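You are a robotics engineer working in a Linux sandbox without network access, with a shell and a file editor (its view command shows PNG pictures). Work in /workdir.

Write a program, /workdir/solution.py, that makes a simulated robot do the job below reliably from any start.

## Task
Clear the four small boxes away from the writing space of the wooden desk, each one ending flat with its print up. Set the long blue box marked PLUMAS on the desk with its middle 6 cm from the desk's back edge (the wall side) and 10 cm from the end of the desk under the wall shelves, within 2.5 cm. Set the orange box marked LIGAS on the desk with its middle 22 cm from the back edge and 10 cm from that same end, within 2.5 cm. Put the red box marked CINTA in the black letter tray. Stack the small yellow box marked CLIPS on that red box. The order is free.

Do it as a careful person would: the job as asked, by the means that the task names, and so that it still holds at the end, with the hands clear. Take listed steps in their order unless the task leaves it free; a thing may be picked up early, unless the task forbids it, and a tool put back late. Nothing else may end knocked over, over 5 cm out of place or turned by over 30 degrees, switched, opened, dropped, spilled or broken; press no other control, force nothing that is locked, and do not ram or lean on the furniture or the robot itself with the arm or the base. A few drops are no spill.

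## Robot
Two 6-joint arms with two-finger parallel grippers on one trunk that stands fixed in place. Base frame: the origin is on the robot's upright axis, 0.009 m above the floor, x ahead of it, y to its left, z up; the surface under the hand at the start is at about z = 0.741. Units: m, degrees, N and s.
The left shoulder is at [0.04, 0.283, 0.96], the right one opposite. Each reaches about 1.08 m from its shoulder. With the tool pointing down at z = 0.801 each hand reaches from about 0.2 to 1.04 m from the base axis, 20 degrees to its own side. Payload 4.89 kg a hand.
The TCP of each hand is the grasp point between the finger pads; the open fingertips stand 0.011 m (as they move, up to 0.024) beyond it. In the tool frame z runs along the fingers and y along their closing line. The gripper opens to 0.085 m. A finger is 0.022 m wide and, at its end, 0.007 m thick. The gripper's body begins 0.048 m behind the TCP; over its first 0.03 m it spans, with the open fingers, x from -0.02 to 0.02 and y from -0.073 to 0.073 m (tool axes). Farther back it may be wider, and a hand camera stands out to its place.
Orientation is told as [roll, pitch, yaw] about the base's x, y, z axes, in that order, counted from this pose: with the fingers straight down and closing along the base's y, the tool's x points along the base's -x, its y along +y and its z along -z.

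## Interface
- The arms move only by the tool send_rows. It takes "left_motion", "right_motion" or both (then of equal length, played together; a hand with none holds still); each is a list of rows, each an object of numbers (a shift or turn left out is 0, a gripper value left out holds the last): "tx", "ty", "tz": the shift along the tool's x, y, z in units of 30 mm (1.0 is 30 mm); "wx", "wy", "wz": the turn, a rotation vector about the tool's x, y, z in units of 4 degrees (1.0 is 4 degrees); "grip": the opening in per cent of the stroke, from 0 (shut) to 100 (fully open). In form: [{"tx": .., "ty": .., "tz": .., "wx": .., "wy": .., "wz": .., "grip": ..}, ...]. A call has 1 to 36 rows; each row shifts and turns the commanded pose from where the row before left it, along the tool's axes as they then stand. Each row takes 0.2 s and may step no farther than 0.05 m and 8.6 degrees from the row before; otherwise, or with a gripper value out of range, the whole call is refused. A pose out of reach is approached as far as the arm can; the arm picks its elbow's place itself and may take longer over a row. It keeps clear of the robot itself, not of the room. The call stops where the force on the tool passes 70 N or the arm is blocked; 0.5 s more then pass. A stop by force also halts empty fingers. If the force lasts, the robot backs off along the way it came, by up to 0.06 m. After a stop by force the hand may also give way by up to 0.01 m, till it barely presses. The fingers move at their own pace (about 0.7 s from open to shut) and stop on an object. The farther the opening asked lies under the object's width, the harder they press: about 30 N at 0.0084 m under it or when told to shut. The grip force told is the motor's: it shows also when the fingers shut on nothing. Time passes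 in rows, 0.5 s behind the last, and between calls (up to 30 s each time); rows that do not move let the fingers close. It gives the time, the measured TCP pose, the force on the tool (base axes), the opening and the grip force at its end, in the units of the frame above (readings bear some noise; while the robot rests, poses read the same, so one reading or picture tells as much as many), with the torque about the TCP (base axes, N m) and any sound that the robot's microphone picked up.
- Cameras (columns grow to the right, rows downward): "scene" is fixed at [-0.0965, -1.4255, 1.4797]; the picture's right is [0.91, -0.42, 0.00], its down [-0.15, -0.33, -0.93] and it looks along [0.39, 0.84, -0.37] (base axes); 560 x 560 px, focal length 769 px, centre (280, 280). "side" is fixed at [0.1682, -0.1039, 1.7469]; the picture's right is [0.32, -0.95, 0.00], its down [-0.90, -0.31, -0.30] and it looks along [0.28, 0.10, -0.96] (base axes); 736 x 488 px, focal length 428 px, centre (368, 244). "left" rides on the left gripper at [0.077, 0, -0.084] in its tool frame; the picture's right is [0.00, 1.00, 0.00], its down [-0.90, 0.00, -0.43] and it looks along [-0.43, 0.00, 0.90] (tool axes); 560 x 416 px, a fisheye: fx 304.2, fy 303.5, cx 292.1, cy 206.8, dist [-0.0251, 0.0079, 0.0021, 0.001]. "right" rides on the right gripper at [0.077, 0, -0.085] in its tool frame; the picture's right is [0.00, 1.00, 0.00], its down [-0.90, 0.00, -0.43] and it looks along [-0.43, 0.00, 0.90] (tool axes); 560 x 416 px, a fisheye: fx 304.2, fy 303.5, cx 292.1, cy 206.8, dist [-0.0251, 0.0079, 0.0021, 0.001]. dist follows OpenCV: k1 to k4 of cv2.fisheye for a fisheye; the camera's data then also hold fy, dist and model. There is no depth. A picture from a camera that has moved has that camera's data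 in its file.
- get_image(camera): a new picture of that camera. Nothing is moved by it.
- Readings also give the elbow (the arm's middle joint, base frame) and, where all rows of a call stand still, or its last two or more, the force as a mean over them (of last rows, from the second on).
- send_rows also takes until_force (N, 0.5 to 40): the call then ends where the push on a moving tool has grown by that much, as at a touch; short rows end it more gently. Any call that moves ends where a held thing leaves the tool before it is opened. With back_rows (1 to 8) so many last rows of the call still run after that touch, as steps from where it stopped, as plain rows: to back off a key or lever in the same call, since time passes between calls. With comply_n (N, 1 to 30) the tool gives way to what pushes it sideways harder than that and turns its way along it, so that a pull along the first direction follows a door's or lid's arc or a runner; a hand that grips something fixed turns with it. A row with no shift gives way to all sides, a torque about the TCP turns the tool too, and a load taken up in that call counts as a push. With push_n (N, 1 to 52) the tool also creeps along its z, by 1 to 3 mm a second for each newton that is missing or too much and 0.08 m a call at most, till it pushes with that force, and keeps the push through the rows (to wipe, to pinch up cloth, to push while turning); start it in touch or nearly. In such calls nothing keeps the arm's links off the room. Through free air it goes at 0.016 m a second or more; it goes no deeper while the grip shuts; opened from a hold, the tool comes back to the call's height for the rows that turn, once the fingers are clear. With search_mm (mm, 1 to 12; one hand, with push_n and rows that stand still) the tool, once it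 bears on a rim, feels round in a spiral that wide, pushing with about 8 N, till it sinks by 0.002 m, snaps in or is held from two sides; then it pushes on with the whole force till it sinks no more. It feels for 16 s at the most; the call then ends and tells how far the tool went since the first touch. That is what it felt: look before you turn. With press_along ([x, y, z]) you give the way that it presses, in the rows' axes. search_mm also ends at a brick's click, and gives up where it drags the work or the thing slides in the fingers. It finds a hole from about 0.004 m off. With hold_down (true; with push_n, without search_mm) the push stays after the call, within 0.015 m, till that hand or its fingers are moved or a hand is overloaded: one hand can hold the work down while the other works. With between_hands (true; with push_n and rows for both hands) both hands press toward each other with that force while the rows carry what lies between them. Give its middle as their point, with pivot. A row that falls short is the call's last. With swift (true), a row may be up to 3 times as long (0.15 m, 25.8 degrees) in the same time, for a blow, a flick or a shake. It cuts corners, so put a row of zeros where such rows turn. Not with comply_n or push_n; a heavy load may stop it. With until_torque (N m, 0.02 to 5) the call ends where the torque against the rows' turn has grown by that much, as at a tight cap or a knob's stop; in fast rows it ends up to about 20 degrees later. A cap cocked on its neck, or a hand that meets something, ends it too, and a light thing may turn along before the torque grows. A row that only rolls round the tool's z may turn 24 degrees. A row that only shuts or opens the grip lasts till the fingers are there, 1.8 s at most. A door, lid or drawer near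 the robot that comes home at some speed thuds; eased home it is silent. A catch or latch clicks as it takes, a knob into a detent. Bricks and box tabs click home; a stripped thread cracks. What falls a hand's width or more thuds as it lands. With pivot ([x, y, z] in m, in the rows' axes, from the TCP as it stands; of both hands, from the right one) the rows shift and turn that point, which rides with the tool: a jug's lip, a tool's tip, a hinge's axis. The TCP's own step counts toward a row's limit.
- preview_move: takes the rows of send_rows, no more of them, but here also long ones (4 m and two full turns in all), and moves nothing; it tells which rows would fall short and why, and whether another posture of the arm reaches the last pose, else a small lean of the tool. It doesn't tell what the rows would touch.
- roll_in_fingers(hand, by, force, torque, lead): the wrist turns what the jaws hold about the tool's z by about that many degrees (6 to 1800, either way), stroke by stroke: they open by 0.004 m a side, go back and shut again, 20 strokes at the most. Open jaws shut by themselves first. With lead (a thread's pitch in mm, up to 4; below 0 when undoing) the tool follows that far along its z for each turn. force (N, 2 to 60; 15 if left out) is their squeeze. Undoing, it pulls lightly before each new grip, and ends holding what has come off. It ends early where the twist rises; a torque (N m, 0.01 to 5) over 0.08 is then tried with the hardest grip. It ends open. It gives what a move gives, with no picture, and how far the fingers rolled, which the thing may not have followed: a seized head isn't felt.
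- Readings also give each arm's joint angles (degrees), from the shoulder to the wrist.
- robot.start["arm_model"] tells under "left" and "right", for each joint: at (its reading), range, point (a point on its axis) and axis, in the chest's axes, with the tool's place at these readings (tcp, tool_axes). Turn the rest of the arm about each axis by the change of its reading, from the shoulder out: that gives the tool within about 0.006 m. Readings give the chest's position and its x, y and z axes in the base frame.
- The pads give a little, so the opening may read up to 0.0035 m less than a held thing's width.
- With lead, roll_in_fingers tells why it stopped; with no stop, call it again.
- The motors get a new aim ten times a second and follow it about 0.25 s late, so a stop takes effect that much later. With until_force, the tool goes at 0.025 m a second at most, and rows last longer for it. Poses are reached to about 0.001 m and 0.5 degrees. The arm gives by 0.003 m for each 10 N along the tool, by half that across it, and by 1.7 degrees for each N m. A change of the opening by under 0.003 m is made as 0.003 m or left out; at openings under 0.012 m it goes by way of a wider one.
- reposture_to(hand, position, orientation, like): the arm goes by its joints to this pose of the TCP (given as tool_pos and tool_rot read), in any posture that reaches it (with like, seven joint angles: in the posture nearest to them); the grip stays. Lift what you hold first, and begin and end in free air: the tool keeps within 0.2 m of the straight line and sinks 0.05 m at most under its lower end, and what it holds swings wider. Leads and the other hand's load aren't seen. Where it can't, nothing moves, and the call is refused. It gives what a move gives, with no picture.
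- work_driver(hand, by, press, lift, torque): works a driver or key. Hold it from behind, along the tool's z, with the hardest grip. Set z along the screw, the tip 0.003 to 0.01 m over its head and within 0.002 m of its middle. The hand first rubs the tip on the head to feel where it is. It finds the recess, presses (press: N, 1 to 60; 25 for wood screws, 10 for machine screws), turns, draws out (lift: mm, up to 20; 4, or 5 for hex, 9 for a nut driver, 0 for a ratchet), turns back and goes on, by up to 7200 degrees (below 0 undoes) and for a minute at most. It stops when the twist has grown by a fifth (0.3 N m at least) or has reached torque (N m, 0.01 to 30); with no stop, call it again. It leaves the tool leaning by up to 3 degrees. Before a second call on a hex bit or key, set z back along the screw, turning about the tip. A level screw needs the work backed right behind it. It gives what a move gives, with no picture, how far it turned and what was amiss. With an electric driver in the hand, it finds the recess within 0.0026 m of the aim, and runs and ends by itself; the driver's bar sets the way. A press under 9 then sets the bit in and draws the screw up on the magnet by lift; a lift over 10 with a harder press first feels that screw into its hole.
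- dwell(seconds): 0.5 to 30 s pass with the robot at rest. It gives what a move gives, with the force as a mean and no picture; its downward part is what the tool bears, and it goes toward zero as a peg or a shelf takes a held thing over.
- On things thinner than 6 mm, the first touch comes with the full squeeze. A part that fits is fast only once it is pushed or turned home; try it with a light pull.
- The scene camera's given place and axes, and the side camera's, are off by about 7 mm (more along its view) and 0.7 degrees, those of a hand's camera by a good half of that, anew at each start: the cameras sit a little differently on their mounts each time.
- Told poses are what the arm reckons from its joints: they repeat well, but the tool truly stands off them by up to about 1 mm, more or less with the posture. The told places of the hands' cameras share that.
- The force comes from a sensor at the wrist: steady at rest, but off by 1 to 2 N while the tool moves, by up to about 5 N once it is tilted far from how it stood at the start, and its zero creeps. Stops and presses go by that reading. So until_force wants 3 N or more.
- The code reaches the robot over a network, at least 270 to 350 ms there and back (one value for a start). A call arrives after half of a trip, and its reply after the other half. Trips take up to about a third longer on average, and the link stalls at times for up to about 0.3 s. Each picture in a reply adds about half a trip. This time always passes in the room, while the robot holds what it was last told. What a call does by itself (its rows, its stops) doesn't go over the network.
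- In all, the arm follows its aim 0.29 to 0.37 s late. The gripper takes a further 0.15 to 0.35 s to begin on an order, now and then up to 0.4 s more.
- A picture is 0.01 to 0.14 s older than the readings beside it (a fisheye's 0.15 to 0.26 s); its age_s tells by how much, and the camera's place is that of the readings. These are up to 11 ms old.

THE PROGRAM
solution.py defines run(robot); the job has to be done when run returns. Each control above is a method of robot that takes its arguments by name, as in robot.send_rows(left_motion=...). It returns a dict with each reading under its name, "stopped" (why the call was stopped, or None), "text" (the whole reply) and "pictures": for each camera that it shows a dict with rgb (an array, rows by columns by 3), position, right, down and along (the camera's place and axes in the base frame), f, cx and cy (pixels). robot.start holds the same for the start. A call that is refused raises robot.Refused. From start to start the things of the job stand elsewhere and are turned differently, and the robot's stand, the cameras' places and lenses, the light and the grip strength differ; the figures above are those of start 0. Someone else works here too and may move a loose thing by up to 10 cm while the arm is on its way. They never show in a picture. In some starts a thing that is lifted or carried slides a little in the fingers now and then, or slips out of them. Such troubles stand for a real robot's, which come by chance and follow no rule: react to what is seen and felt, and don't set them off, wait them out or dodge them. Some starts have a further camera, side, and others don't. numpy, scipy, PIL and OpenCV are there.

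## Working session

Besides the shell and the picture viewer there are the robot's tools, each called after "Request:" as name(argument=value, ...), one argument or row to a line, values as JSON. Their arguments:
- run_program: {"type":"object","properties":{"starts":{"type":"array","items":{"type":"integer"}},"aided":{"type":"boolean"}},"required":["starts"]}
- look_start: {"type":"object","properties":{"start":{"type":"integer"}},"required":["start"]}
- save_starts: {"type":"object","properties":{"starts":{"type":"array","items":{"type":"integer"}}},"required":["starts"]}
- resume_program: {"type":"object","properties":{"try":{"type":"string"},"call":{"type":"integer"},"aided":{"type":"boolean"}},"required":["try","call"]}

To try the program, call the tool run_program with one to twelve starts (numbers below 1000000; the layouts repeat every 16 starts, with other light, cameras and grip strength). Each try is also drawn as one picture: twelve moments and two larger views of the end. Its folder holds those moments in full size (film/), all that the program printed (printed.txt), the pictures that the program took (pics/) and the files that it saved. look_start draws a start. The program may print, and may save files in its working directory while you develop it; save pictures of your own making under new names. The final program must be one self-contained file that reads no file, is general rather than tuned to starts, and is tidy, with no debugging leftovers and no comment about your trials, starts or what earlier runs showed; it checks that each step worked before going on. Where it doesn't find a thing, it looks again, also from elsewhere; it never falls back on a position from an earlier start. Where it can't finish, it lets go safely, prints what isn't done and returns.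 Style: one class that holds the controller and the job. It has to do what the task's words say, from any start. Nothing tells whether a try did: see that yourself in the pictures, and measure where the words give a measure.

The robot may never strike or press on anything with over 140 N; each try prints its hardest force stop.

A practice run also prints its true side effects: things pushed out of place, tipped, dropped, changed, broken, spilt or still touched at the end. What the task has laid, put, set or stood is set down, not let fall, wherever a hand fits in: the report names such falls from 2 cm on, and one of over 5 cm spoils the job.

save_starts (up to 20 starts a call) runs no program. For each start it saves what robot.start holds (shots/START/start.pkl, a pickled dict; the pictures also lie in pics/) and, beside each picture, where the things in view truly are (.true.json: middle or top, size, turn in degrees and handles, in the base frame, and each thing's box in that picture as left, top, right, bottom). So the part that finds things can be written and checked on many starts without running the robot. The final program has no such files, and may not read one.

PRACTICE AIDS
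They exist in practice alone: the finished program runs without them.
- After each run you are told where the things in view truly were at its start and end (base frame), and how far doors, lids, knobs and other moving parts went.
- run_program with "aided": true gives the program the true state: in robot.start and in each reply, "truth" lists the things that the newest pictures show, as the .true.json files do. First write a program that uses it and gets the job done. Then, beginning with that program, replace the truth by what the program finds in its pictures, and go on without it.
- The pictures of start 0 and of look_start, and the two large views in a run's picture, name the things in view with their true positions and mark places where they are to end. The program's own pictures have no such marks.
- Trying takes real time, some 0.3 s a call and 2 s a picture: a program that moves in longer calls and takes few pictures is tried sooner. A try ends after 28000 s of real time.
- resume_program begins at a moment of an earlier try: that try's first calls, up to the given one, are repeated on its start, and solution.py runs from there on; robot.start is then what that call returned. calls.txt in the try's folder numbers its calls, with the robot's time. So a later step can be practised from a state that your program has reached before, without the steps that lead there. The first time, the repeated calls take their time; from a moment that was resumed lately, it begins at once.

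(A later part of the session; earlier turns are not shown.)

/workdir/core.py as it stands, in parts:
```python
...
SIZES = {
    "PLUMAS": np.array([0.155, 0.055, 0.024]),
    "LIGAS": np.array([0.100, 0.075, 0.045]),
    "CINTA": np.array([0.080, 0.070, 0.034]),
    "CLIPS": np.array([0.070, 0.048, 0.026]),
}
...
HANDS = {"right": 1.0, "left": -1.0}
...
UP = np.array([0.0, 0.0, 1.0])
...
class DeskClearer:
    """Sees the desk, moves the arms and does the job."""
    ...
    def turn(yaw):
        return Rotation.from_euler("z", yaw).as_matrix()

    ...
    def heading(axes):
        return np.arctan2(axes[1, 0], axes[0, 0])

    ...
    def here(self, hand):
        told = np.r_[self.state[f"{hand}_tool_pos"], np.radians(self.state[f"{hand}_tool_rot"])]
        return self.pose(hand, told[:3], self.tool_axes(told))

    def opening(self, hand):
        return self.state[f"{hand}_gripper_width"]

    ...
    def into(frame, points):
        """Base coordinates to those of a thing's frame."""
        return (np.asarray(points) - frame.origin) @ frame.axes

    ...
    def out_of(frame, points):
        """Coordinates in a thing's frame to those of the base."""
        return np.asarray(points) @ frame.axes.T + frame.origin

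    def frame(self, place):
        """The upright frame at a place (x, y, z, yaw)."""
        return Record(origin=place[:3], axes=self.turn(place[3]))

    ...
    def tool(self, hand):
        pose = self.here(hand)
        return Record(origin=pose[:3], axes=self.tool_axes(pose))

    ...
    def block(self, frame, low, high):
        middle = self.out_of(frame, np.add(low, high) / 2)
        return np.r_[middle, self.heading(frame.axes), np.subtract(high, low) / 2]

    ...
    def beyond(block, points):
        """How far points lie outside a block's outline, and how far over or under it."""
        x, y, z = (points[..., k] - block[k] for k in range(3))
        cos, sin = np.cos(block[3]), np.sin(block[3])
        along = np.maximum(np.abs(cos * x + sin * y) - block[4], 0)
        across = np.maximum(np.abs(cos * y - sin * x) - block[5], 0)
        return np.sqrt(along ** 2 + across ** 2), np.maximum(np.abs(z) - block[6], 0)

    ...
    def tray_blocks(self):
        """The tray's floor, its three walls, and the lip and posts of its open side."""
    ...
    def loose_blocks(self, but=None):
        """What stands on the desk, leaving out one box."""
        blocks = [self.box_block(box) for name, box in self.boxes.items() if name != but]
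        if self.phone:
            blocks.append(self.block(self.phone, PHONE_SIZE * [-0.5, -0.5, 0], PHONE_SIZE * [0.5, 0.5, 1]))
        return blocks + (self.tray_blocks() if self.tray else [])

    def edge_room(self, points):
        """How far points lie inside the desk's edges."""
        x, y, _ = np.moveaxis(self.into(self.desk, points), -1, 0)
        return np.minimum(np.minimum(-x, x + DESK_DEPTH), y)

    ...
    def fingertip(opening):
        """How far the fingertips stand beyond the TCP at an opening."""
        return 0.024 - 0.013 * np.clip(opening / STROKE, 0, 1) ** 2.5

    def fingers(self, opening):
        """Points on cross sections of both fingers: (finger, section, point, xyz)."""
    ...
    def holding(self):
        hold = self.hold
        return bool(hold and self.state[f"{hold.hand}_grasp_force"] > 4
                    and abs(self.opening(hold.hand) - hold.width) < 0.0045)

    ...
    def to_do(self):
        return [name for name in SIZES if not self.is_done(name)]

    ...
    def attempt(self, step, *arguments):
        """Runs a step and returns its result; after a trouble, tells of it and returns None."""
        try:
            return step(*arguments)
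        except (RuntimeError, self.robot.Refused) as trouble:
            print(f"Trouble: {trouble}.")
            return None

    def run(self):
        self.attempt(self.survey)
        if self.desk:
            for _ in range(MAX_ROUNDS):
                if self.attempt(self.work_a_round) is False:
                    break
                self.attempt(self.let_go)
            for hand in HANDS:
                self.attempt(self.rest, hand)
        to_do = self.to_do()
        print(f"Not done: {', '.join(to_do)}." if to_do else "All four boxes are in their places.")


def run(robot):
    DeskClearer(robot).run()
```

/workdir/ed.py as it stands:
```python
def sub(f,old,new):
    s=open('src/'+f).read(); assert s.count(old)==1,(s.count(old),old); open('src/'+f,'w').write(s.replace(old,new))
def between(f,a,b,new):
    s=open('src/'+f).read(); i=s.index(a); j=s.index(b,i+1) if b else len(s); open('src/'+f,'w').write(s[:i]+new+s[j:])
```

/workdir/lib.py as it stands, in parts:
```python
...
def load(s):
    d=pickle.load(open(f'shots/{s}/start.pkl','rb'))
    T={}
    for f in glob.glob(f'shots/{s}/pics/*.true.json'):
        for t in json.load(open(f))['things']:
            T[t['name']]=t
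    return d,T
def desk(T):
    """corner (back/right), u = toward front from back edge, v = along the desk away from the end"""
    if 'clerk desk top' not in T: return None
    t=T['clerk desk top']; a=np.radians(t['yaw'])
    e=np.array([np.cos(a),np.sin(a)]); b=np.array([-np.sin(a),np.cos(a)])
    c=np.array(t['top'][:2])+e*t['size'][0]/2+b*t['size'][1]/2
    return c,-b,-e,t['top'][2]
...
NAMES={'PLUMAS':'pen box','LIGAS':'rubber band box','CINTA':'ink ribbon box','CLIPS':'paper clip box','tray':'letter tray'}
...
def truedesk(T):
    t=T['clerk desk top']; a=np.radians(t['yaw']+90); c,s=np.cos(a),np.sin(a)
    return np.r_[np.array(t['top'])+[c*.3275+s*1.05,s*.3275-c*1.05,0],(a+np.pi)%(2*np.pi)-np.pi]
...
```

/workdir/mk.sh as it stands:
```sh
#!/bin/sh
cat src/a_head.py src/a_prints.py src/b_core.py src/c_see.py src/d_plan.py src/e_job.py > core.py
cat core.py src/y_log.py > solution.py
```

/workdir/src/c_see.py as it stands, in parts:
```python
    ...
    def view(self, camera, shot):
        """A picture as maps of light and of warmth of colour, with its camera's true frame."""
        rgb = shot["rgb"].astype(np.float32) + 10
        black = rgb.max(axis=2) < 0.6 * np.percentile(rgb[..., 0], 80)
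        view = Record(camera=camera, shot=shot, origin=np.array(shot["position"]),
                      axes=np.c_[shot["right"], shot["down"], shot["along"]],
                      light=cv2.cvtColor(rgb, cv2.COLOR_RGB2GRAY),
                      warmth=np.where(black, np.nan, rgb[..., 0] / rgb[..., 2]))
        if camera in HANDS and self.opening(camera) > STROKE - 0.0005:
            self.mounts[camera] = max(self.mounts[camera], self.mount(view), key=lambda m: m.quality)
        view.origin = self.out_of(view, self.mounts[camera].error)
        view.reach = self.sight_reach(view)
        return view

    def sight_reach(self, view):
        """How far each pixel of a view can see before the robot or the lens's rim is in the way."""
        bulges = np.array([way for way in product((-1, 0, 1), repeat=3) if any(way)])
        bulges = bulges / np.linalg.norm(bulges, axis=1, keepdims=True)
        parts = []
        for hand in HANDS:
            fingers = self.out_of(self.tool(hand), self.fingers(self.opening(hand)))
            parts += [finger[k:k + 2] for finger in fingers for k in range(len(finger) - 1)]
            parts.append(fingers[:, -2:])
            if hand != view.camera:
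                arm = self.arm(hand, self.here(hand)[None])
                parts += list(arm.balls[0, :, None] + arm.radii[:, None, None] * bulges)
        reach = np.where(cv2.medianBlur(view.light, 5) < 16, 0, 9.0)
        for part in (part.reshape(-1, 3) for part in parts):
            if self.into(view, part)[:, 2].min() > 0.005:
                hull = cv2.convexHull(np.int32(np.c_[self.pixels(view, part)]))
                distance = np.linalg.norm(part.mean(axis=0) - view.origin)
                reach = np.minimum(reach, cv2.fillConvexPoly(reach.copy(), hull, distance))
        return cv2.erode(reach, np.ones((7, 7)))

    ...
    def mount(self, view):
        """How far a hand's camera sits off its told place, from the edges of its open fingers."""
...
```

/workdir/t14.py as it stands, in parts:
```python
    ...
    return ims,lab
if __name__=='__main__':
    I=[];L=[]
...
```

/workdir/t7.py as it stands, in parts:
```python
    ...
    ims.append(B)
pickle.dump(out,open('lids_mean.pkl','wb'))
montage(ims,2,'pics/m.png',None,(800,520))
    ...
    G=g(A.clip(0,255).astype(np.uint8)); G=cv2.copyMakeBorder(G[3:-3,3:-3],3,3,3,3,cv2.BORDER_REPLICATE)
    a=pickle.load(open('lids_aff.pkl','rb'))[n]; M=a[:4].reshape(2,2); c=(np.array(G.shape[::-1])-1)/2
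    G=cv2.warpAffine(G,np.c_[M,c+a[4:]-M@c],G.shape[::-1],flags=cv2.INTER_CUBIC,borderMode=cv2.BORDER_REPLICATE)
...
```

Request:
run_program(
  starts=[4,6,7,8,9,12],
  aided=true,
)

```text
start 4: the program crashed; ended at 0 s after 0 calls; force stops 0; side effects: none; picture: runs/009_start4/film.png
truly, at the start (base frame, m): pen box middle [0.423, -0.234, 0.77], turned -91.0 degrees; clerk desk top top [0.648, 0.742, 0.758], turned -91.0 degrees; rubber band box middle [0.382, 0.037, 0.781], turned -91.0 degrees; ink ribbon box middle [0.587, -0.191, 0.775], turned 178.0 degrees; letter tray middle [0.614, 0.122, 0.791], turned 92.0 degrees; paper clip box middle [0.431, -0.071, 0.771], turned 42.0 degrees; desk phone nine key middle [0.635, 0.392, 0.802], slid to -0.0 (shut 0.0, open 0.002); desk phone zero key middle [0.62, 0.415, 0.796], slid to -0.0 (shut 0.0, open 0.002); desk phone middle [0.669, 0.441, 0.801], turned -101.0 degrees
truly, at the end (base frame, m): pen box middle [0.423, -0.234, 0.77], turned -91.0 degrees; clerk desk top top [0.648, 0.742, 0.758], turned -91.0 degrees; rubber band box middle [0.382, 0.037, 0.781], turned -91.0 degrees; ink ribbon box middle [0.587, -0.191, 0.775], turned 178.0 degrees; letter tray middle [0.614, 0.122, 0.791], turned 92.0 degrees; paper clip box middle [0.431, -0.071, 0.771], turned 42.0 degrees; desk phone nine key middle [0.635, 0.392, 0.802], slid to -0.0 (shut 0.0, open 0.002); desk phone zero key middle [0.62, 0.415, 0.796], slid to -0.0 (shut 0.0, open 0.002); desk phone middle [0.669, 0.441, 0.801], turned -101.0 degrees
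truly, parts that move: desk phone nine key slides from 0 (shut) to 2 (open) mm: -0 at the start, -0 to -0 on the way, -0 at the end; desk phone zero key slides from 0 (shut) to 2 (open) mm: -0 at the start, -0 to -0 on the way, -0 at the end
1 cpu 0
Traceback (most recent call last):
  File "solution.py", line 1235, in run
    try: job.run()
         ~~~~~~~^^
  File "solution.py", line 1203, in run
    self.attempt(self.survey)
    ~~~~~~~~~~~~^^^^^^^^^^^^^
  File "solution.py", line 1197, in attempt
    return step(*arguments)
  File "solution.py", line 992, in survey
    views = [self.view(camera, shot) for camera, shot in self.robot.start["pictures"].items()]
             ~~~~~~~~~^^^^^^^^^^^^^^
  File "solution.py", line 392, in view
    self.mounts[camera] = max(self.mounts[camera], self.mount(view), key=lambda m: m.quality)
                                                   ~~~~~~~~~~^^^^^^
  File "solution.py", line 470, in mount
    error, quality = self.climb(score, error, [width] * 3, span)
                     ~~~~~~~~~~^^^^^^^^^^^^^^^^^^^^^^^^^^^^^^^^^
  File "solution.py", line 447, in climb
    scores = score(guess + moves)
  File "solution.py", line 469, in score
    return self.contrast(view, view.light, seeming, across, 0.6).mean(axis=1)
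           ~~~~~~~~~~~~~^^^^^^^^^^^^^^^^^^^^^^^^^^^^^^^^^^^^^^^^
  File "solution.py", line 438, in contrast
    ratio = self.sample(view, image, points + across) / self.sample(view, image, points - across)
            ~~~~~~~~~~~^^^^^^^^^^^^^^^^^^^^^^^^^^^^^^
  File "solution.py", line 433, in sample
    reach = ndimage.map_coordinates(view.reach, where, order=0)
                                    ^^^^^^^^^^
AttributeError: 'types.SimpleNamespace' object has no attribute 'reach'

start 6: the program crashed; ended at 0 s after 0 calls; force stops 0; side effects: none; picture: runs/009_start6/film.png
truly, at the start (base frame, m): pen box middle [0.349, -0.077, 0.759], turned -93.0 degrees; clerk desk top top [0.672, 0.805, 0.747], turned -93.0 degrees; rubber band box middle [0.348, 0.255, 0.77], turned -93.0 degrees; ink ribbon box middle [0.528, -0.062, 0.764], turned -98.0 degrees; letter tray middle [0.653, 0.161, 0.78], turned -101.0 degrees; paper clip box middle [0.393, 0.075, 0.76], turned -3.0 degrees; desk phone nine key middle [0.649, 0.455, 0.791], slid to -0.0 (shut 0.0, open 0.002); desk phone zero key middle [0.634, 0.479, 0.785], slid to -0.0 (shut 0.0, open 0.002); desk phone middle [0.683, 0.504, 0.79], turned -103.0 degrees; notepad middle [0.424, 0.517, 0.751], turned -13.0 degrees
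truly, at the end (base frame, m): pen box middle [0.349, -0.077, 0.759], turned -93.0 degrees; clerk desk top top [0.672, 0.805, 0.747], turned -93.0 degrees; rubber band box middle [0.348, 0.255, 0.77], turned -93.0 degrees; ink ribbon box middle [0.528, -0.062, 0.764], turned -98.0 degrees; letter tray middle [0.653, 0.161, 0.78], turned -101.0 degrees; paper clip box middle [0.393, 0.075, 0.76], turned -3.0 degrees; desk phone nine key middle [0.649, 0.455, 0.791], slid to -0.0 (shut 0.0, open 0.002); desk phone zero key middle [0.634, 0.479, 0.785], slid to -0.0 (shut 0.0, open 0.002); desk phone middle [0.683, 0.504, 0.79], turned -103.0 degrees; notepad middle [0.424, 0.517, 0.751], turned -13.0 degrees
truly, parts that move: desk phone nine key slides from 0 (shut) to 2 (open) mm: -0 at the start, -0 to -0 on the way, -0 at the end; desk phone zero key slides from 0 (shut) to 2 (open) mm: -0 at the start, -0 to -0 on the way, -0 at the end
1 cpu 0
Traceback (most recent call last):
  File "solution.py", line 1235, in run
    try: job.run()
         ~~~~~~~^^
  File "solution.py", line 1203, in run
    self.attempt(self.survey)
    ~~~~~~~~~~~~^^^^^^^^^^^^^
  File "solution.py", line 1197, in attempt
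    return step(*arguments)
  File "solution.py", line 992, in survey
    views = [self.view(camera, shot) for camera, shot in self.robot.start["pictures"].items()]
             ~~~~~~~~~^^^^^^^^^^^^^^
  File "solution.py", line 392, in view
    self.mounts[camera] = max(self.mounts[camera], self.mount(view), key=lambda m: m.quality)
                                                   ~~~~~~~~~~^^^^^^
  File "solution.py", line 470, in mount
    error, quality = self.climb(score, error, [width] * 3, span)
                     ~~~~~~~~~~^^^^^^^^^^^^^^^^^^^^^^^^^^^^^^^^^
  File "solution.py", line 447, in climb
    scores = score(guess + moves)
  File "solution.py", line 469, in score
    return self.contrast(view, view.light, seeming, across, 0.6).mean(axis=1)
           ~~~~~~~~~~~~~^^^^^^^^^^^^^^^^^^^^^^^^^^^^^^^^^^^^^^^^
  File "solution.py", line 438, in contrast
    ratio = self.sample(view, image, points + across) / self.sample(view, image, points - across)
            ~~~~~~~~~~~^^^^^^^^^^^^^^^^^^^^^^^^^^^^^^
  File "solution.py", line 433, in sample
    reach = ndimage.map_coordinates(view.reach, where, order=0)
                                    ^^^^^^^^^^
AttributeError: 'types.SimpleNamespace' object has no attribute 'reach'

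start 7: the program crashed; ended at 0 s after 0 calls; force stops 0; side effects: none; picture: runs/009_start7/film.png
truly, at the start (base frame, m): pen box middle [0.498, 0.033, 0.77], turned -85.0 degrees; clerk desk top top [0.575, 0.896, 0.758], turned -85.0 degrees; rubber band box middle [0.346, 0.037, 0.78], turned -85.0 degrees; ink ribbon box middle [0.646, 0.027, 0.775], turned 106.0 degrees; letter tray middle [0.706, 0.223, 0.79], turned -85.0 degrees; paper clip box middle [0.521, -0.129, 0.771], turned -83.0 degrees; desk phone nine key middle [0.648, 0.519, 0.802], slid to -0.0 (shut 0.0, open 0.002); desk phone zero key middle [0.63, 0.541, 0.796], slid to -0.0 (shut 0.0, open 0.002); desk phone middle [0.675, 0.572, 0.801], turned -95.0 degrees; handset middle [0.674, 0.636, 0.824], turned -95.0 degrees; notepad middle [0.416, 0.549, 0.762], turned -5.0 degrees
truly, at the end (base frame, m): pen box middle [0.498, 0.033, 0.77], turned -85.0 degrees; clerk desk top top [0.575, 0.896, 0.758], turned -85.0 degrees; rubber band box middle [0.346, 0.037, 0.78], turned -85.0 degrees; ink ribbon box middle [0.646, 0.027, 0.775], turned 106.0 degrees; letter tray middle [0.706, 0.223, 0.79], turned -85.0 degrees; paper clip box middle [0.521, -0.129, 0.771], turned -83.0 degrees; desk phone nine key middle [0.648, 0.519, 0.802], slid to -0.0 (shut 0.0, open 0.002); desk phone zero key middle [0.63, 0.541, 0.796], slid to -0.0 (shut 0.0, open 0.002); desk phone middle [0.675, 0.572, 0.801], turned -95.0 degrees; handset middle [0.674, 0.636, 0.824], turned -95.0 degrees; notepad middle [0.416, 0.549, 0.762], turned -5.0 degrees
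truly, parts that move: desk phone nine key slides from 0 (shut) to 2 (open) mm: -0 at the start, -0 to -0 on the way, -0 at the end; desk phone zero key slides from 0 (shut) to 2 (open) mm: -0 at the start, -0 to -0 on the way, -0 at the end
1 cpu 0
Traceback (most recent call last):
  File "solution.py", line 1235, in run
    try: job.run()
         ~~~~~~~^^
  File "solution.py", line 1203, in run
    self.attempt(self.survey)
    ~~~~~~~~~~~~^^^^^^^^^^^^^
  File "solution.py", line 1197, in attempt
    return step(*arguments)
  File "solution.py", line 992, in survey
    views = [self.view(camera, shot) for camera, shot in self.robot.start["pictures"].items()]
             ~~~~~~~~~^^^^^^^^^^^^^^
  File "solution.py", line 392, in view
    self.mounts[camera] = max(self.mounts[camera], self.mount(view), key=lambda m: m.quality)
                                                   ~~~~~~~~~~^^^^^^
  File "solution.py", line 470, in mount
    error, quality = self.climb(score, error, [width] * 3, span)
                     ~~~~~~~~~~^^^^^^^^^^^^^^^^^^^^^^^^^^^^^^^^^
  File "solution.py", line 447, in climb
    scores = score(guess + moves)
  File "solution.py", line 469, in score
    return self.contrast(view, view.light, seeming, across, 0.6).mean(axis=1)
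           ~~~~~~~~~~~~~^^^^^^^^^^^^^^^^^^^^^^^^^^^^^^^^^^^^^^^^
  File "solution.py", line 438, in contrast
    ratio = self.sample(view, image, points + across) / self.sample(view, image, points - across)
            ~~~~~~~~~~~^^^^^^^^^^^^^^^^^^^^^^^^^^^^^^
  File "solution.py", line 433, in sample
    reach = ndimage.map_coordinates(view.reach, where, order=0)
                                    ^^^^^^^^^^
AttributeError: 'types.SimpleNamespace' object has no attribute 'reach'

start 8: the program crashed; ended at 0 s after 0 calls; force stops 0; side effects: none; picture: runs/009_start8/film.png
truly, at the start (base frame, m): pen box middle [0.523, 0.158, 0.765], turned -93.0 degrees; clerk desk top top [0.746, 0.805, 0.753], turned -93.0 degrees; rubber band box middle [0.443, 0.275, 0.775], turned -93.0 degrees; ink ribbon box middle [0.655, -0.11, 0.77], turned 178.0 degrees; letter tray middle [0.889, 0.155, 0.785], turned -155.0 degrees; paper clip box middle [0.619, 0.021, 0.766], turned 179.0 degrees
truly, at the end (base frame, m): pen box middle [0.523, 0.158, 0.765], turned -93.0 degrees; clerk desk top top [0.746, 0.805, 0.753], turned -93.0 degrees; rubber band box middle [0.443, 0.275, 0.775], turned -93.0 degrees; ink ribbon box middle [0.655, -0.11, 0.77], turned 178.0 degrees; letter tray middle [0.889, 0.155, 0.785], turned -155.0 degrees; paper clip box middle [0.619, 0.021, 0.766], turned 179.0 degrees
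1 cpu 0
Traceback (most recent call last):
  File "solution.py", line 1235, in run
    try: job.run()
         ~~~~~~~^^
  File "solution.py", line 1203, in run
    self.attempt(self.survey)
    ~~~~~~~~~~~~^^^^^^^^^^^^^
  File "solution.py", line 1197, in attempt
    return step(*arguments)
  File "solution.py", line 992, in survey
    views = [self.view(camera, shot) for camera, shot in self.robot.start["pictures"].items()]
             ~~~~~~~~~^^^^^^^^^^^^^^
  File "solution.py", line 392, in view
    self.mounts[camera] = max(self.mounts[camera], self.mount(view), key=lambda m: m.quality)
                                                   ~~~~~~~~~~^^^^^^
  File "solution.py", line 470, in mount
    error, quality = self.climb(score, error, [width] * 3, span)
                     ~~~~~~~~~~^^^^^^^^^^^^^^^^^^^^^^^^^^^^^^^^^
  File "solution.py", line 447, in climb
    scores = score(guess + moves)
  File "solution.py", line 469, in score
    return self.contrast(view, view.light, seeming, across, 0.6).mean(axis=1)
           ~~~~~~~~~~~~~^^^^^^^^^^^^^^^^^^^^^^^^^^^^^^^^^^^^^^^^
  File "solution.py", line 438, in contrast
    ratio = self.sample(view, image, points + across) / self.sample(view, image, points - across)
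            ~~~~~~~~~~~^^^^^^^^^^^^^^^^^^^^^^^^^^^^^^
  File "solution.py", line 433, in sample
    reach = ndimage.map_coordinates(view.reach, where, order=0)
                                    ^^^^^^^^^^
AttributeError: 'types.SimpleNamespace' object has no attribute 'reach'

start 9: the program crashed; ended at 0 s after 0 calls; force stops 0; side effects: none; picture: runs/009_start9/film.png
truly, at the start (base frame, m): pen box middle [0.454, -0.091, 0.753], turned -89.0 degrees; clerk desk top top [0.707, 0.777, 0.741], turned -89.0 degrees; rubber band box middle [0.608, 0.143, 0.763], turned -89.0 degrees; ink ribbon box middle [0.576, 0.003, 0.758], turned -113.0 degrees; letter tray middle [0.88, 0.233, 0.773], turned 157.0 degrees; paper clip box middle [0.496, 0.175, 0.754], turned 126.0 degrees; desk phone nine key middle [0.752, 0.516, 0.785], slid to -0.0 (shut 0.0, open 0.002); desk phone zero key middle [0.736, 0.539, 0.779], slid to -0.0 (shut 0.0, open 0.002); desk phone middle [0.784, 0.566, 0.784], turned -99.0 degrees; handset middle [0.787, 0.63, 0.807], turned -99.0 degrees; notepad middle [0.524, 0.562, 0.745], turned -9.0 degrees
truly, at the end (base frame, m): pen box middle [0.454, -0.091, 0.753], turned -89.0 degrees; clerk desk top top [0.707, 0.777, 0.741], turned -89.0 degrees; rubber band box middle [0.608, 0.143, 0.763], turned -89.0 degrees; ink ribbon box middle [0.576, 0.003, 0.758], turned -113.0 degrees; letter tray middle [0.88, 0.233, 0.773], turned 157.0 degrees; paper clip box middle [0.496, 0.175, 0.754], turned 126.0 degrees; desk phone nine key middle [0.752, 0.516, 0.785], slid to -0.0 (shut 0.0, open 0.002); desk phone zero key middle [0.736, 0.539, 0.779], slid to -0.0 (shut 0.0, open 0.002); desk phone middle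 [0.784, 0.566, 0.784], turned -99.0 degrees; handset middle [0.787, 0.63, 0.807], turned -99.0 degrees; notepad middle [0.524, 0.562, 0.745], turned -9.0 degrees
truly, parts that move: desk phone nine key slides from 0 (shut) to 2 (open) mm: -0 at the start, -0 to -0 on the way, -0 at the end; desk phone zero key slides from 0 (shut) to 2 (open) mm: -0 at the start, -0 to -0 on the way, -0 at the end
1 cpu 0
Traceback (most recent call last):
  File "solution.py", line 1235, in run
    try: job.run()
         ~~~~~~~^^
  File "solution.py", line 1203, in run
    self.attempt(self.survey)
    ~~~~~~~~~~~~^^^^^^^^^^^^^
  File "solution.py", line 1197, in attempt
    return step(*arguments)
  File "solution.py", line 992, in survey
    views = [self.view(camera, shot) for camera, shot in self.robot.start["pictures"].items()]
             ~~~~~~~~~^^^^^^^^^^^^^^
  File "solution.py", line 392, in view
    self.mounts[camera] = max(self.mounts[camera], self.mount(view), key=lambda m: m.quality)
                                                   ~~~~~~~~~~^^^^^^
  File "solution.py", line 470, in mount
    error, quality = self.climb(score, error, [width] * 3, span)
                     ~~~~~~~~~~^^^^^^^^^^^^^^^^^^^^^^^^^^^^^^^^^
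  File "solution.py", line 447, in climb
    scores = score(guess + moves)
  File "solution.py", line 469, in score
    return self.contrast(view, view.light, seeming, across, 0.6).mean(axis=1)
           ~~~~~~~~~~~~~^^^^^^^^^^^^^^^^^^^^^^^^^^^^^^^^^^^^^^^^
  File "solution.py", line 438, in contrast
    ratio = self.sample(view, image, points + across) / self.sample(view, image, points - across)
            ~~~~~~~~~~~^^^^^^^^^^^^^^^^^^^^^^^^^^^^^^
  File "solution.py", line 433, in sample
    reach = ndimage.map_coordinates(view.reach, where, order=0)
                                    ^^^^^^^^^^
AttributeError: 'types.SimpleNamespace' object has no attribute 'reach'

start 12: the program crashed; ended at 0 s after 0 calls; force stops 0; side effects: none; picture: runs/009_start12/film.png
truly, at the start (base frame, m): pen box middle [0.519, 0.242, 0.762], turned -130.0 degrees; rubber band box middle [0.622, 0.35, 0.772], turned -130.0 degrees; ink ribbon box middle [0.445, -0.108, 0.767], turned 16.0 degrees; letter tray middle [0.835, -0.014, 0.782], turned -159.0 degrees; paper clip box middle [0.559, 0.151, 0.763], turned 157.0 degrees
truly, at the end (base frame, m): pen box middle [0.519, 0.242, 0.762], turned -130.0 degrees; rubber band box middle [0.622, 0.35, 0.772], turned -130.0 degrees; ink ribbon box middle [0.445, -0.108, 0.767], turned 16.0 degrees; letter tray middle [0.835, -0.014, 0.782], turned -159.0 degrees; paper clip box middle [0.559, 0.151, 0.763], turned 157.0 degrees
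1 cpu 0
Traceback (most recent call last):
  File "solution.py", line 1235, in run
    try: job.run()
         ~~~~~~~^^
  File "solution.py", line 1203, in run
    self.attempt(self.survey)
    ~~~~~~~~~~~~^^^^^^^^^^^^^
  File "solution.py", line 1197, in attempt
    return step(*arguments)
  File "solution.py", line 992, in survey
    views = [self.view(camera, shot) for camera, shot in self.robot.start["pictures"].items()]
             ~~~~~~~~~^^^^^^^^^^^^^^
  File "solution.py", line 392, in view
    self.mounts[camera] = max(self.mounts[camera], self.mount(view), key=lambda m: m.quality)
                                                   ~~~~~~~~~~^^^^^^
  File "solution.py", line 470, in mount
    error, quality = self.climb(score, error, [width] * 3, span)
                     ~~~~~~~~~~^^^^^^^^^^^^^^^^^^^^^^^^^^^^^^^^^
  File "solution.py", line 447, in climb
    scores = score(guess + moves)
  File "solution.py", line 469, in score
    return self.contrast(view, view.light, seeming, across, 0.6).mean(axis=1)
           ~~~~~~~~~~~~~^^^^^^^^^^^^^^^^^^^^^^^^^^^^^^^^^^^^^^^^
  File "solution.py", line 438, in contrast
    ratio = self.sample(view, image, points + across) / self.sample(view, image, points - across)
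            ~~~~~~~~~~~^^^^^^^^^^^^^^^^^^^^^^^^^^^^^^
  File "solution.py", line 433, in sample
    reach = ndimage.map_coordinates(view.reach, where, order=0)
                                    ^^^^^^^^^^
AttributeError: 'types.SimpleNamespace' object has no attribute 'reach'
```

```bash
cd /workdir && python - <<'E'
from ed import *
sub('c_see.py','''                      light=cv2.cvtColor(rgb, cv2.COLOR_RGB2GRAY),
''','''                      light=cv2.cvtColor(rgb, cv2.COLOR_RGB2GRAY),
                      reach=np.where(cv2.medianBlur(rgb.max(axis=2), 5) < 16, 0, 9.0),
''')
sub('c_see.py','''        reach = np.where(cv2.medianBlur(view.light, 5) < 16, 0, 9.0)
''','''        reach = view.reach
''')
E
./mk.sh
cat > fake.py <<'E'
"""Kinematic stand-in for the robot, for offline tests of the logic."""
import os; os.environ['OMP_NUM_THREADS']=os.environ['OPENBLAS_NUM_THREADS']='1'
from lib import *
import core,sys,time,io,contextlib,traceback
from core import Record,SIZES,UP,HANDS
from scipy.spatial.transform import Rotation as Ro
cv2.setNumThreads(1)
LID=pickle.load(open('lids_mean.pkl','rb')); AFF=pickle.load(open('lids_aff.pkl','rb'))
for n,G in LID.items():
    a=AFF[n]; M=a[:4].reshape(2,2); c=(np.array(G.shape[1::-1])-1)/2
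    LID[n]=cv2.GaussianBlur(cv2.warpAffine(G,np.c_[M,c+a[4:]-M@c],G.shape[1::-1],borderMode=cv2.BORDER_REPLICATE),(0,0),1)
class Fake:
    class Refused(Exception): pass
    def __init__(s,start,seed,move=.35,slip=.2,slide=.25,traymove=0.,late=0.):
        d,T=load(start); s.rng=np.random.default_rng(seed); W=s.W=core.DeskClearer(Record(start=d)); s.ev=[]
        W.desk=W.frame(truedesk(T)); z=W.desk.origin[2]; fr=lambda t:W.frame(np.r_[t['centre'][:2],z,np.radians(t['yaw'])])
        W.tray=fr(T['letter tray']); W.phone=fr(T['desk phone']) if 'desk phone' in T else None
        for n in SIZES: t=T[NAMES[n]]; W.boxes[n]=Record(name=n,origin=np.r_[t['centre'][:2],z+SIZES[n][2]/2],axes=W.turn(np.radians(t['yaw'])))
        s.tool={h:W.tool(h) for h in HANDS}; s.w={h:.0851 for h in HANDS}; s.ask=dict(s.w); s.held=None; s.cams=d['pictures']; s.rays={}; s.calls=0; s.clock=0
        s.mount={h:((s.cams[h]['position']-s.tool[h].origin)@s.tool[h].axes,s.tool[h].axes.T@np.c_[s.cams[h]['right'],s.cams[h]['down'],s.cams[h]['along']]) for h in HANDS}
        s.pending={n:s.rng.uniform(.04,.12) for n in SIZES if s.rng.random()<move}; s.slip,s.slide=slip,slide
        s.traymove=s.rng.uniform(30,130) if s.rng.random()<traymove else 1e9; s.late=s.rng.uniform(60,130) if s.rng.random()<late else 1e9
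        s.start=dict(d,pictures={c:s.render(c) for c in s.cams if c!='side' or seed%2})
    def render(s,c):
        p=dict(s.cams[c]); W=s.W; h,w=p['rgb'].shape[:2]
        if c in HANDS:
            t=s.tool[c]; p['position']=t.origin+t.axes@s.mount[c][0]; p['right'],p['down'],p['along']=(t.axes@s.mount[c][1]).T
        if c not in s.rays:
            u,v=np.meshgrid(np.arange(w)+.5,np.arange(h)+.5); x=(u-p['cx'])/p['f']; y=(v-p['cy'])/p.get('fy',p['f'])
            if c in HANDS:
                td=np.hypot(x,y); th=td.copy()
                for _ in range(8): th=td/np.polyval([*p['dist'][::-1],1],th**2)
                x,y=x/td*np.tan(th),y/td*np.tan(th)
            s.rays[c]=np.float32([x.ravel(),y.ravel(),0*x.ravel()+1])
        A=np.c_[p['right'],p['down'],p['along']]; im=np.full((h*w,3),200,np.float32); Z=np.full(h*w,9.,np.float32)
        B=[(W.block(W.desk,(-.655,0,-.028),(0,2.1,0)),(200,160,110))]+[(b,(70,70,72)) for b in W.tray_blocks()]
        if W.phone: B.append((W.block(W.phone,(-.095,-.1,0),(.095,.1,.05)),(65,65,65)))
        B=[(b[:3],W.turn(b[3]),b[4:],col) for b,col in B]+[(b.origin,b.axes,SIZES[n]/2,n) for n,b in W.boxes.items()]
        for o,R,half,col in B:
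            O=np.float32((p['position']-o)@R)[:,None]; D=np.float32(R.T@A)@s.rays[c]; inv=1/(D+1e-9); m=-O*inv; k=np.abs(inv)*np.float32(half)[:,None]
            t0=(m-k).max(0); hit=(t0<(m+k).min(0))&(t0>0)&(t0<Z); Z[hit]=t0[hit]
            if isinstance(col,str):
                P=(O+D[:,hit]*t0[hit]).T/half; L=LID[col]
                col=np.where(P[:,2:]>.999,L[((1-P[:,1])/2*L.shape[0]).astype(int).clip(0,L.shape[0]-1),((1+P[:,0])/2*L.shape[1]).astype(int).clip(0,L.shape[1]-1)],.8*L[8,-12])
            im[hit]=col
        im=cv2.GaussianBlur(im.reshape(h,w,3),(0,0),.7)+s.rng.integers(-2,3,(h,w,1))
        p['rgb']=im.clip(0,255).astype(np.uint8); return p
    def get_image(s,camera): s.calls+=1; s.clock+=1; return dict(pictures={camera:s.render(camera)})
    def preview_move(s,**k): return dict(text='every row is in reach')
    def pts(s,b): return s.W.out_of(b,np.array(list(core.product(np.linspace(-.5,.5,15),np.linspace(-.5,.5,9),[-.5])))*SIZES[b.name])
    def floor(s,b):
        P=s.pts(b); return max([s.W.desk.origin[2]]+[k[2]+k[6] for k in s.W.loose_blocks(b.name) if (s.W.beyond(k,P)[0]==0).any() and k[2]-k[6]<b.origin[2]])
    def drop(s,b,why):
        W=s.W; b.axes=W.turn(W.heading(b.axes)); o=b.origin.copy()
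        for r in np.arange(0,.12,.001):
            a=s.rng.uniform(0,7); b.origin=o+r*np.array([np.cos(a),np.sin(a),0]); f=s.floor(b)
            if abs(f-max([W.desk.origin[2]]+[k[2]+k[6] for k in W.loose_blocks(b.name) if W.beyond(k,b.origin)[0]==0 and min(k[4:6])>.02]))<1e-4: break
        fall=b.origin[2]-SIZES[b.name][2]/2-f; b.origin[2]-=fall
        if fall>.004 or r>0: s.ev.append(f'{why} {b.name} {fall*1000:.0f}')
    def shove(s,n):
        W=s.W; b=W.boxes[n]; o=b.origin.copy()
        for _ in range(50):
            a=s.rng.uniform(0,7); b.origin=o+s.rng.uniform(.04,.1)*np.array([np.cos(a),np.sin(a),0]); P=s.pts(b)+.006*UP
            if W.edge_room(b.origin)>.03 and all(np.where(W.beyond(k,P)[1]>0,1,W.beyond(k,P)[0]).min()>.012 for k in W.loose_blocks(n)) and abs(s.floor(b)-o[2]+SIZES[n][2]/2)<.001: s.ev.append('moved '+n); return
        b.origin=o
    def contact(s,h):
        W=s.W; t=s.tool[h]; F=W.out_of(t,W.fingers(s.w[h]).reshape(-1,3)); n=s.held.name if s.held and s.held.hand==h else None
        if F[:,2].min()<W.desk.origin[2]: return 'finger-desk'
        for i,k in enumerate(W.loose_blocks(n)):
            if (np.hypot(*W.beyond(k-[0,0,0,0,.0012,.0012,0],F))==0).any(): return f'finger-{i}'
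        if n:
            b=W.boxes[n]; P=s.pts(b)
            if P[:,2].min()<W.desk.origin[2]-.0005 or any((np.hypot(*W.beyond(k,P+.0005*UP))==0).any() for k in W.loose_blocks(n)): return 'box '+n
    def send_rows(s,until_force=None,**k):
        (key,rows),=k.items(); h=key[:-7]; t=s.tool[h]; W=s.W; stopped=None; s.calls+=1; s.clock+=1; hits=set()
        if not 1<=len(rows)<=36: raise s.Refused('rows')
        get=lambda r,ks:np.array([r.get(x,0) for x in ks.split()])
        for r in rows:
            if np.linalg.norm(get(r,'tx ty tz'))*.03>.05 or np.linalg.norm(get(r,'wx wy wz'))*4>8.6: s.ev.append('REFUSED'); raise s.Refused('step')
        for r in rows:
            s.clock+=.2
            if 'grip' in r:
                s.ask[h]=w=r['grip']*.00085
                if s.held and s.held.hand==h and w>s.held.width: n=s.held.name; s.held=None; s.drop(W.boxes[n],'LETFALL')
                for n,b in W.boxes.items():
                    o=W.into(t,b.origin); R=t.axes.T@b.axes; wd=np.abs(R[1])@SIZES[n]; q=np.abs(W.into(b,t.origin+t.axes[:,2]*(W.fingertip(wd)-.005)))
                    if not s.held and (q<SIZES[n]/2).all() and w<wd<s.w[h]+.002:
                        o[1]=0; s.held=Record(name=n,hand=h,origin=o,axes=R,width=SIZES[n][np.argmax(np.abs(R[1]))],slip=s.clock+s.rng.uniform(1.5,6) if s.rng.random()<s.slip else 1e9,slide=s.clock+s.rng.uniform(1.5,6) if s.rng.random()<s.slide else 1e9)
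                s.w[h]=s.held.width-.001 if s.held and s.held.hand==h else w
            dp=t.axes@get(r,'tx ty tz')*.03; m=int(np.linalg.norm(dp)/(.001 if until_force else .006))+1; dR=Ro.from_rotvec(np.radians(4*get(r,'wx wy wz'))/m).as_matrix()
            for _ in range(m):
                t.origin=t.origin+dp/m; t.axes=t.axes@dR
                for n in list(s.pending):
                    if np.linalg.norm(t.origin-W.boxes[n].origin-UP*SIZES[n][2]/2)<s.pending[n]: del s.pending[n]; s.shove(n)
                if s.clock>s.late:
                    n=s.rng.choice(list(SIZES))
                    if all(np.linalg.norm(x.origin-W.boxes[n].origin)>.13 for x in s.tool.values()) and (n!='CINTA' or np.linalg.norm(W.boxes['CLIPS'].origin-W.boxes[n].origin)>.06): s.late=1e9; s.ev.append('late'); s.shove(n)
                if s.clock>s.traymove and all(W.beyond(W.tray_blocks()[0],x.origin)[0]>.16 for x in s.tool.values()):
                    s.traymove=1e9; o=W.tray.origin.copy(); inside=[b for b in W.boxes.values() if W.beyond(W.tray_blocks()[0],b.origin)[0]==0]
                    for _ in range(60):
                        a=s.rng.uniform(0,7); W.tray.origin=o+s.rng.uniform(.03,.1)*np.array([np.cos(a),np.sin(a),0]); k=W.tray_blocks()[0]; C=W.out_of(W.tray,core.TRAY_SIZE*np.array(list(core.product(*[np.linspace(-.5,.5,9)]*2,[0]))))
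                        if not inside and all(W.beyond(k,s.pts(b))[0].min()>.015 for b in W.boxes.values()) and W.into(W.desk,C)[:,1].min()>.19 and W.edge_room(C).min()>-.03 and not(W.phone and np.linalg.norm(C-W.phone.origin,axis=1).min()<.13): s.ev.append('moved tray'); break
                    else: W.tray.origin=o
                H=s.held
                if H and H.hand==h:
                    b=W.boxes[H.name]; b.origin=W.out_of(t,H.origin); b.axes=t.axes@H.axes; gap=s.pts(b)[:,2].min()-s.floor(b)
                    if s.clock>H.slide and gap>.01: H.slide=1e9; d=min(gap,s.rng.uniform(.004,.012)); H.origin=H.origin-d*UP@t.axes; s.ev.append(f'slide {H.name}')
                    if s.clock>H.slip and gap>.01 and not until_force and np.hypot(*dp[:2])>.02:
                        s.held=None; b.origin=b.origin-dp/np.linalg.norm(dp)*[.06,.06,0]; s.drop(b,'slip'); s.w[h]=s.ask[h]; stopped='the held thing left the tool'; s.grace=s.calls+3; break
                c=s.contact(h)
                if c and until_force and dp[2]<0: stopped='the force on the tool changed'; t.origin=t.origin-dp/m; break
                if c and s.calls>getattr(s,'grace',0): hits.add(c)
            if stopped: break
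        if hits: s.ev.append(f'HIT{s.calls}{hits}')
        out=dict(stopped=stopped,text='')
        for h,t in s.tool.items(): out.update({h+'_tool_pos':t.origin.round(4).tolist(),h+'_tool_rot':Ro.from_matrix(t.axes@core.TOOL_DOWN).as_euler('xyz',degrees=True).round(1).tolist(),h+'_gripper_width':s.w[h],h+'_grasp_force':18. if s.held and s.held.hand==h else 0.})
        return out
def trial(start,seed,**k):
    R=Fake(start,seed,**k); J=core.DeskClearer(R); J.mount=lambda v:Record(error=np.zeros(3),quality=.6); f=io.StringIO(); t=time.time()
    with contextlib.redirect_stdout(f):
        try: J.run()
        except Exception: print('CRASH',traceback.format_exc()[-600:])
    R.W.lost=set(); R.W.set_down=set(SIZES); left=R.W.to_do()
    pickle.dump({k:v for k,v in vars(J).items() if k not in('robot','mount')},open(f'/tmp/fake_{seed}.pkl','wb'))
    print(start,seed,'FAILED '+str(left) if left else 'ok',R.calls,f'{time.time()-t:.0f}s',', '.join(R.ev),'|',f.getvalue().replace('Trouble: ','').replace('All four boxes are in their places.','').replace('\n',' ')[:900],flush=True)
    return R,J
def start_of(seed): return 76 if seed%16==12 else seed%16
if __name__=='__main__':
    for seed in eval(sys.argv[1]): trial(start_of(seed),seed,**eval('dict(%s)'%''.join(sys.argv[2:])))
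E
python fake.py [4,6,7] > o1.txt & python fake.py [8,9,12] > o2.txt; wait; cat o1.txt o2.txt
```

```text
4 4 FAILED ['LIGAS', 'CLIPS'] 39 67s slide CINTA | the right hand has no free way. the right hand has no free way. the right hand has no free way. the right hand has no free way. the right hand has no free way. the right hand has no free way. the right hand has no free way. the right hand has no free way. the right hand has no free way. the right hand has no free way. the right hand has no free way. the right hand has no free way. the right hand has no free way. the right hand has no free way. the right hand has no free way. the right hand has no free way. the right hand has no free way. the right hand has no free way. the right hand has no free way. the right hand has no free way. the right hand has no free way. the right hand has no free way. the right hand has no free way. Not done: LIGAS, CLIPS. 
6 6 ok 110 36s slide CINTA, slip PLUMAS 18, moved LIGAS, slide LIGAS | PLUMAS slipped out of the fingers. LIGAS has moved. LIGAS is no longer there.  
7 7 ok 111 41s slide CINTA, moved CLIPS, slide CLIPS, slip CLIPS 78, slide CLIPS, slide LIGAS, slip LIGAS 12 | CLIPS has moved. CLIPS slipped out of the fingers. LIGAS slipped out of the fingers.  
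8 8 ok 103 36s moved PLUMAS, slide PLUMAS, slip PLUMAS 13, slide PLUMAS, moved LIGAS | PLUMAS has moved. PLUMAS slipped out of the fingers. LIGAS is no longer there. LIGAS is no longer there.  
9 9 ok 87 31s moved LIGAS, slip LIGAS 17 | LIGAS is no longer there. LIGAS slipped out of the fingers. no hand can get a look at the desk. no hand can get a look at the desk. no hand can get a look at the desk. no hand can get a look at the desk. no hand can get a look at the desk. no hand can get a look at the desk. no hand can get a look at the desk. no hand can get a look at the desk. no hand can get a look at the desk. no hand can get a look at the desk. no hand can get a look at the desk. no hand can get a look at the desk. no hand can get a look at the desk. no hand can get a look at the desk. no hand can get a look at the desk. no hand can get a look at the desk. no hand can get a look at the desk. no hand can get a look at the desk.  
76 12 FAILED ['CINTA', 'CLIPS'] 84 34s moved LIGAS, moved PLUMAS, slide PLUMAS, slide CLIPS | LIGAS has moved. PLUMAS is no longer there. Not done: CINTA, CLIPS. 
```

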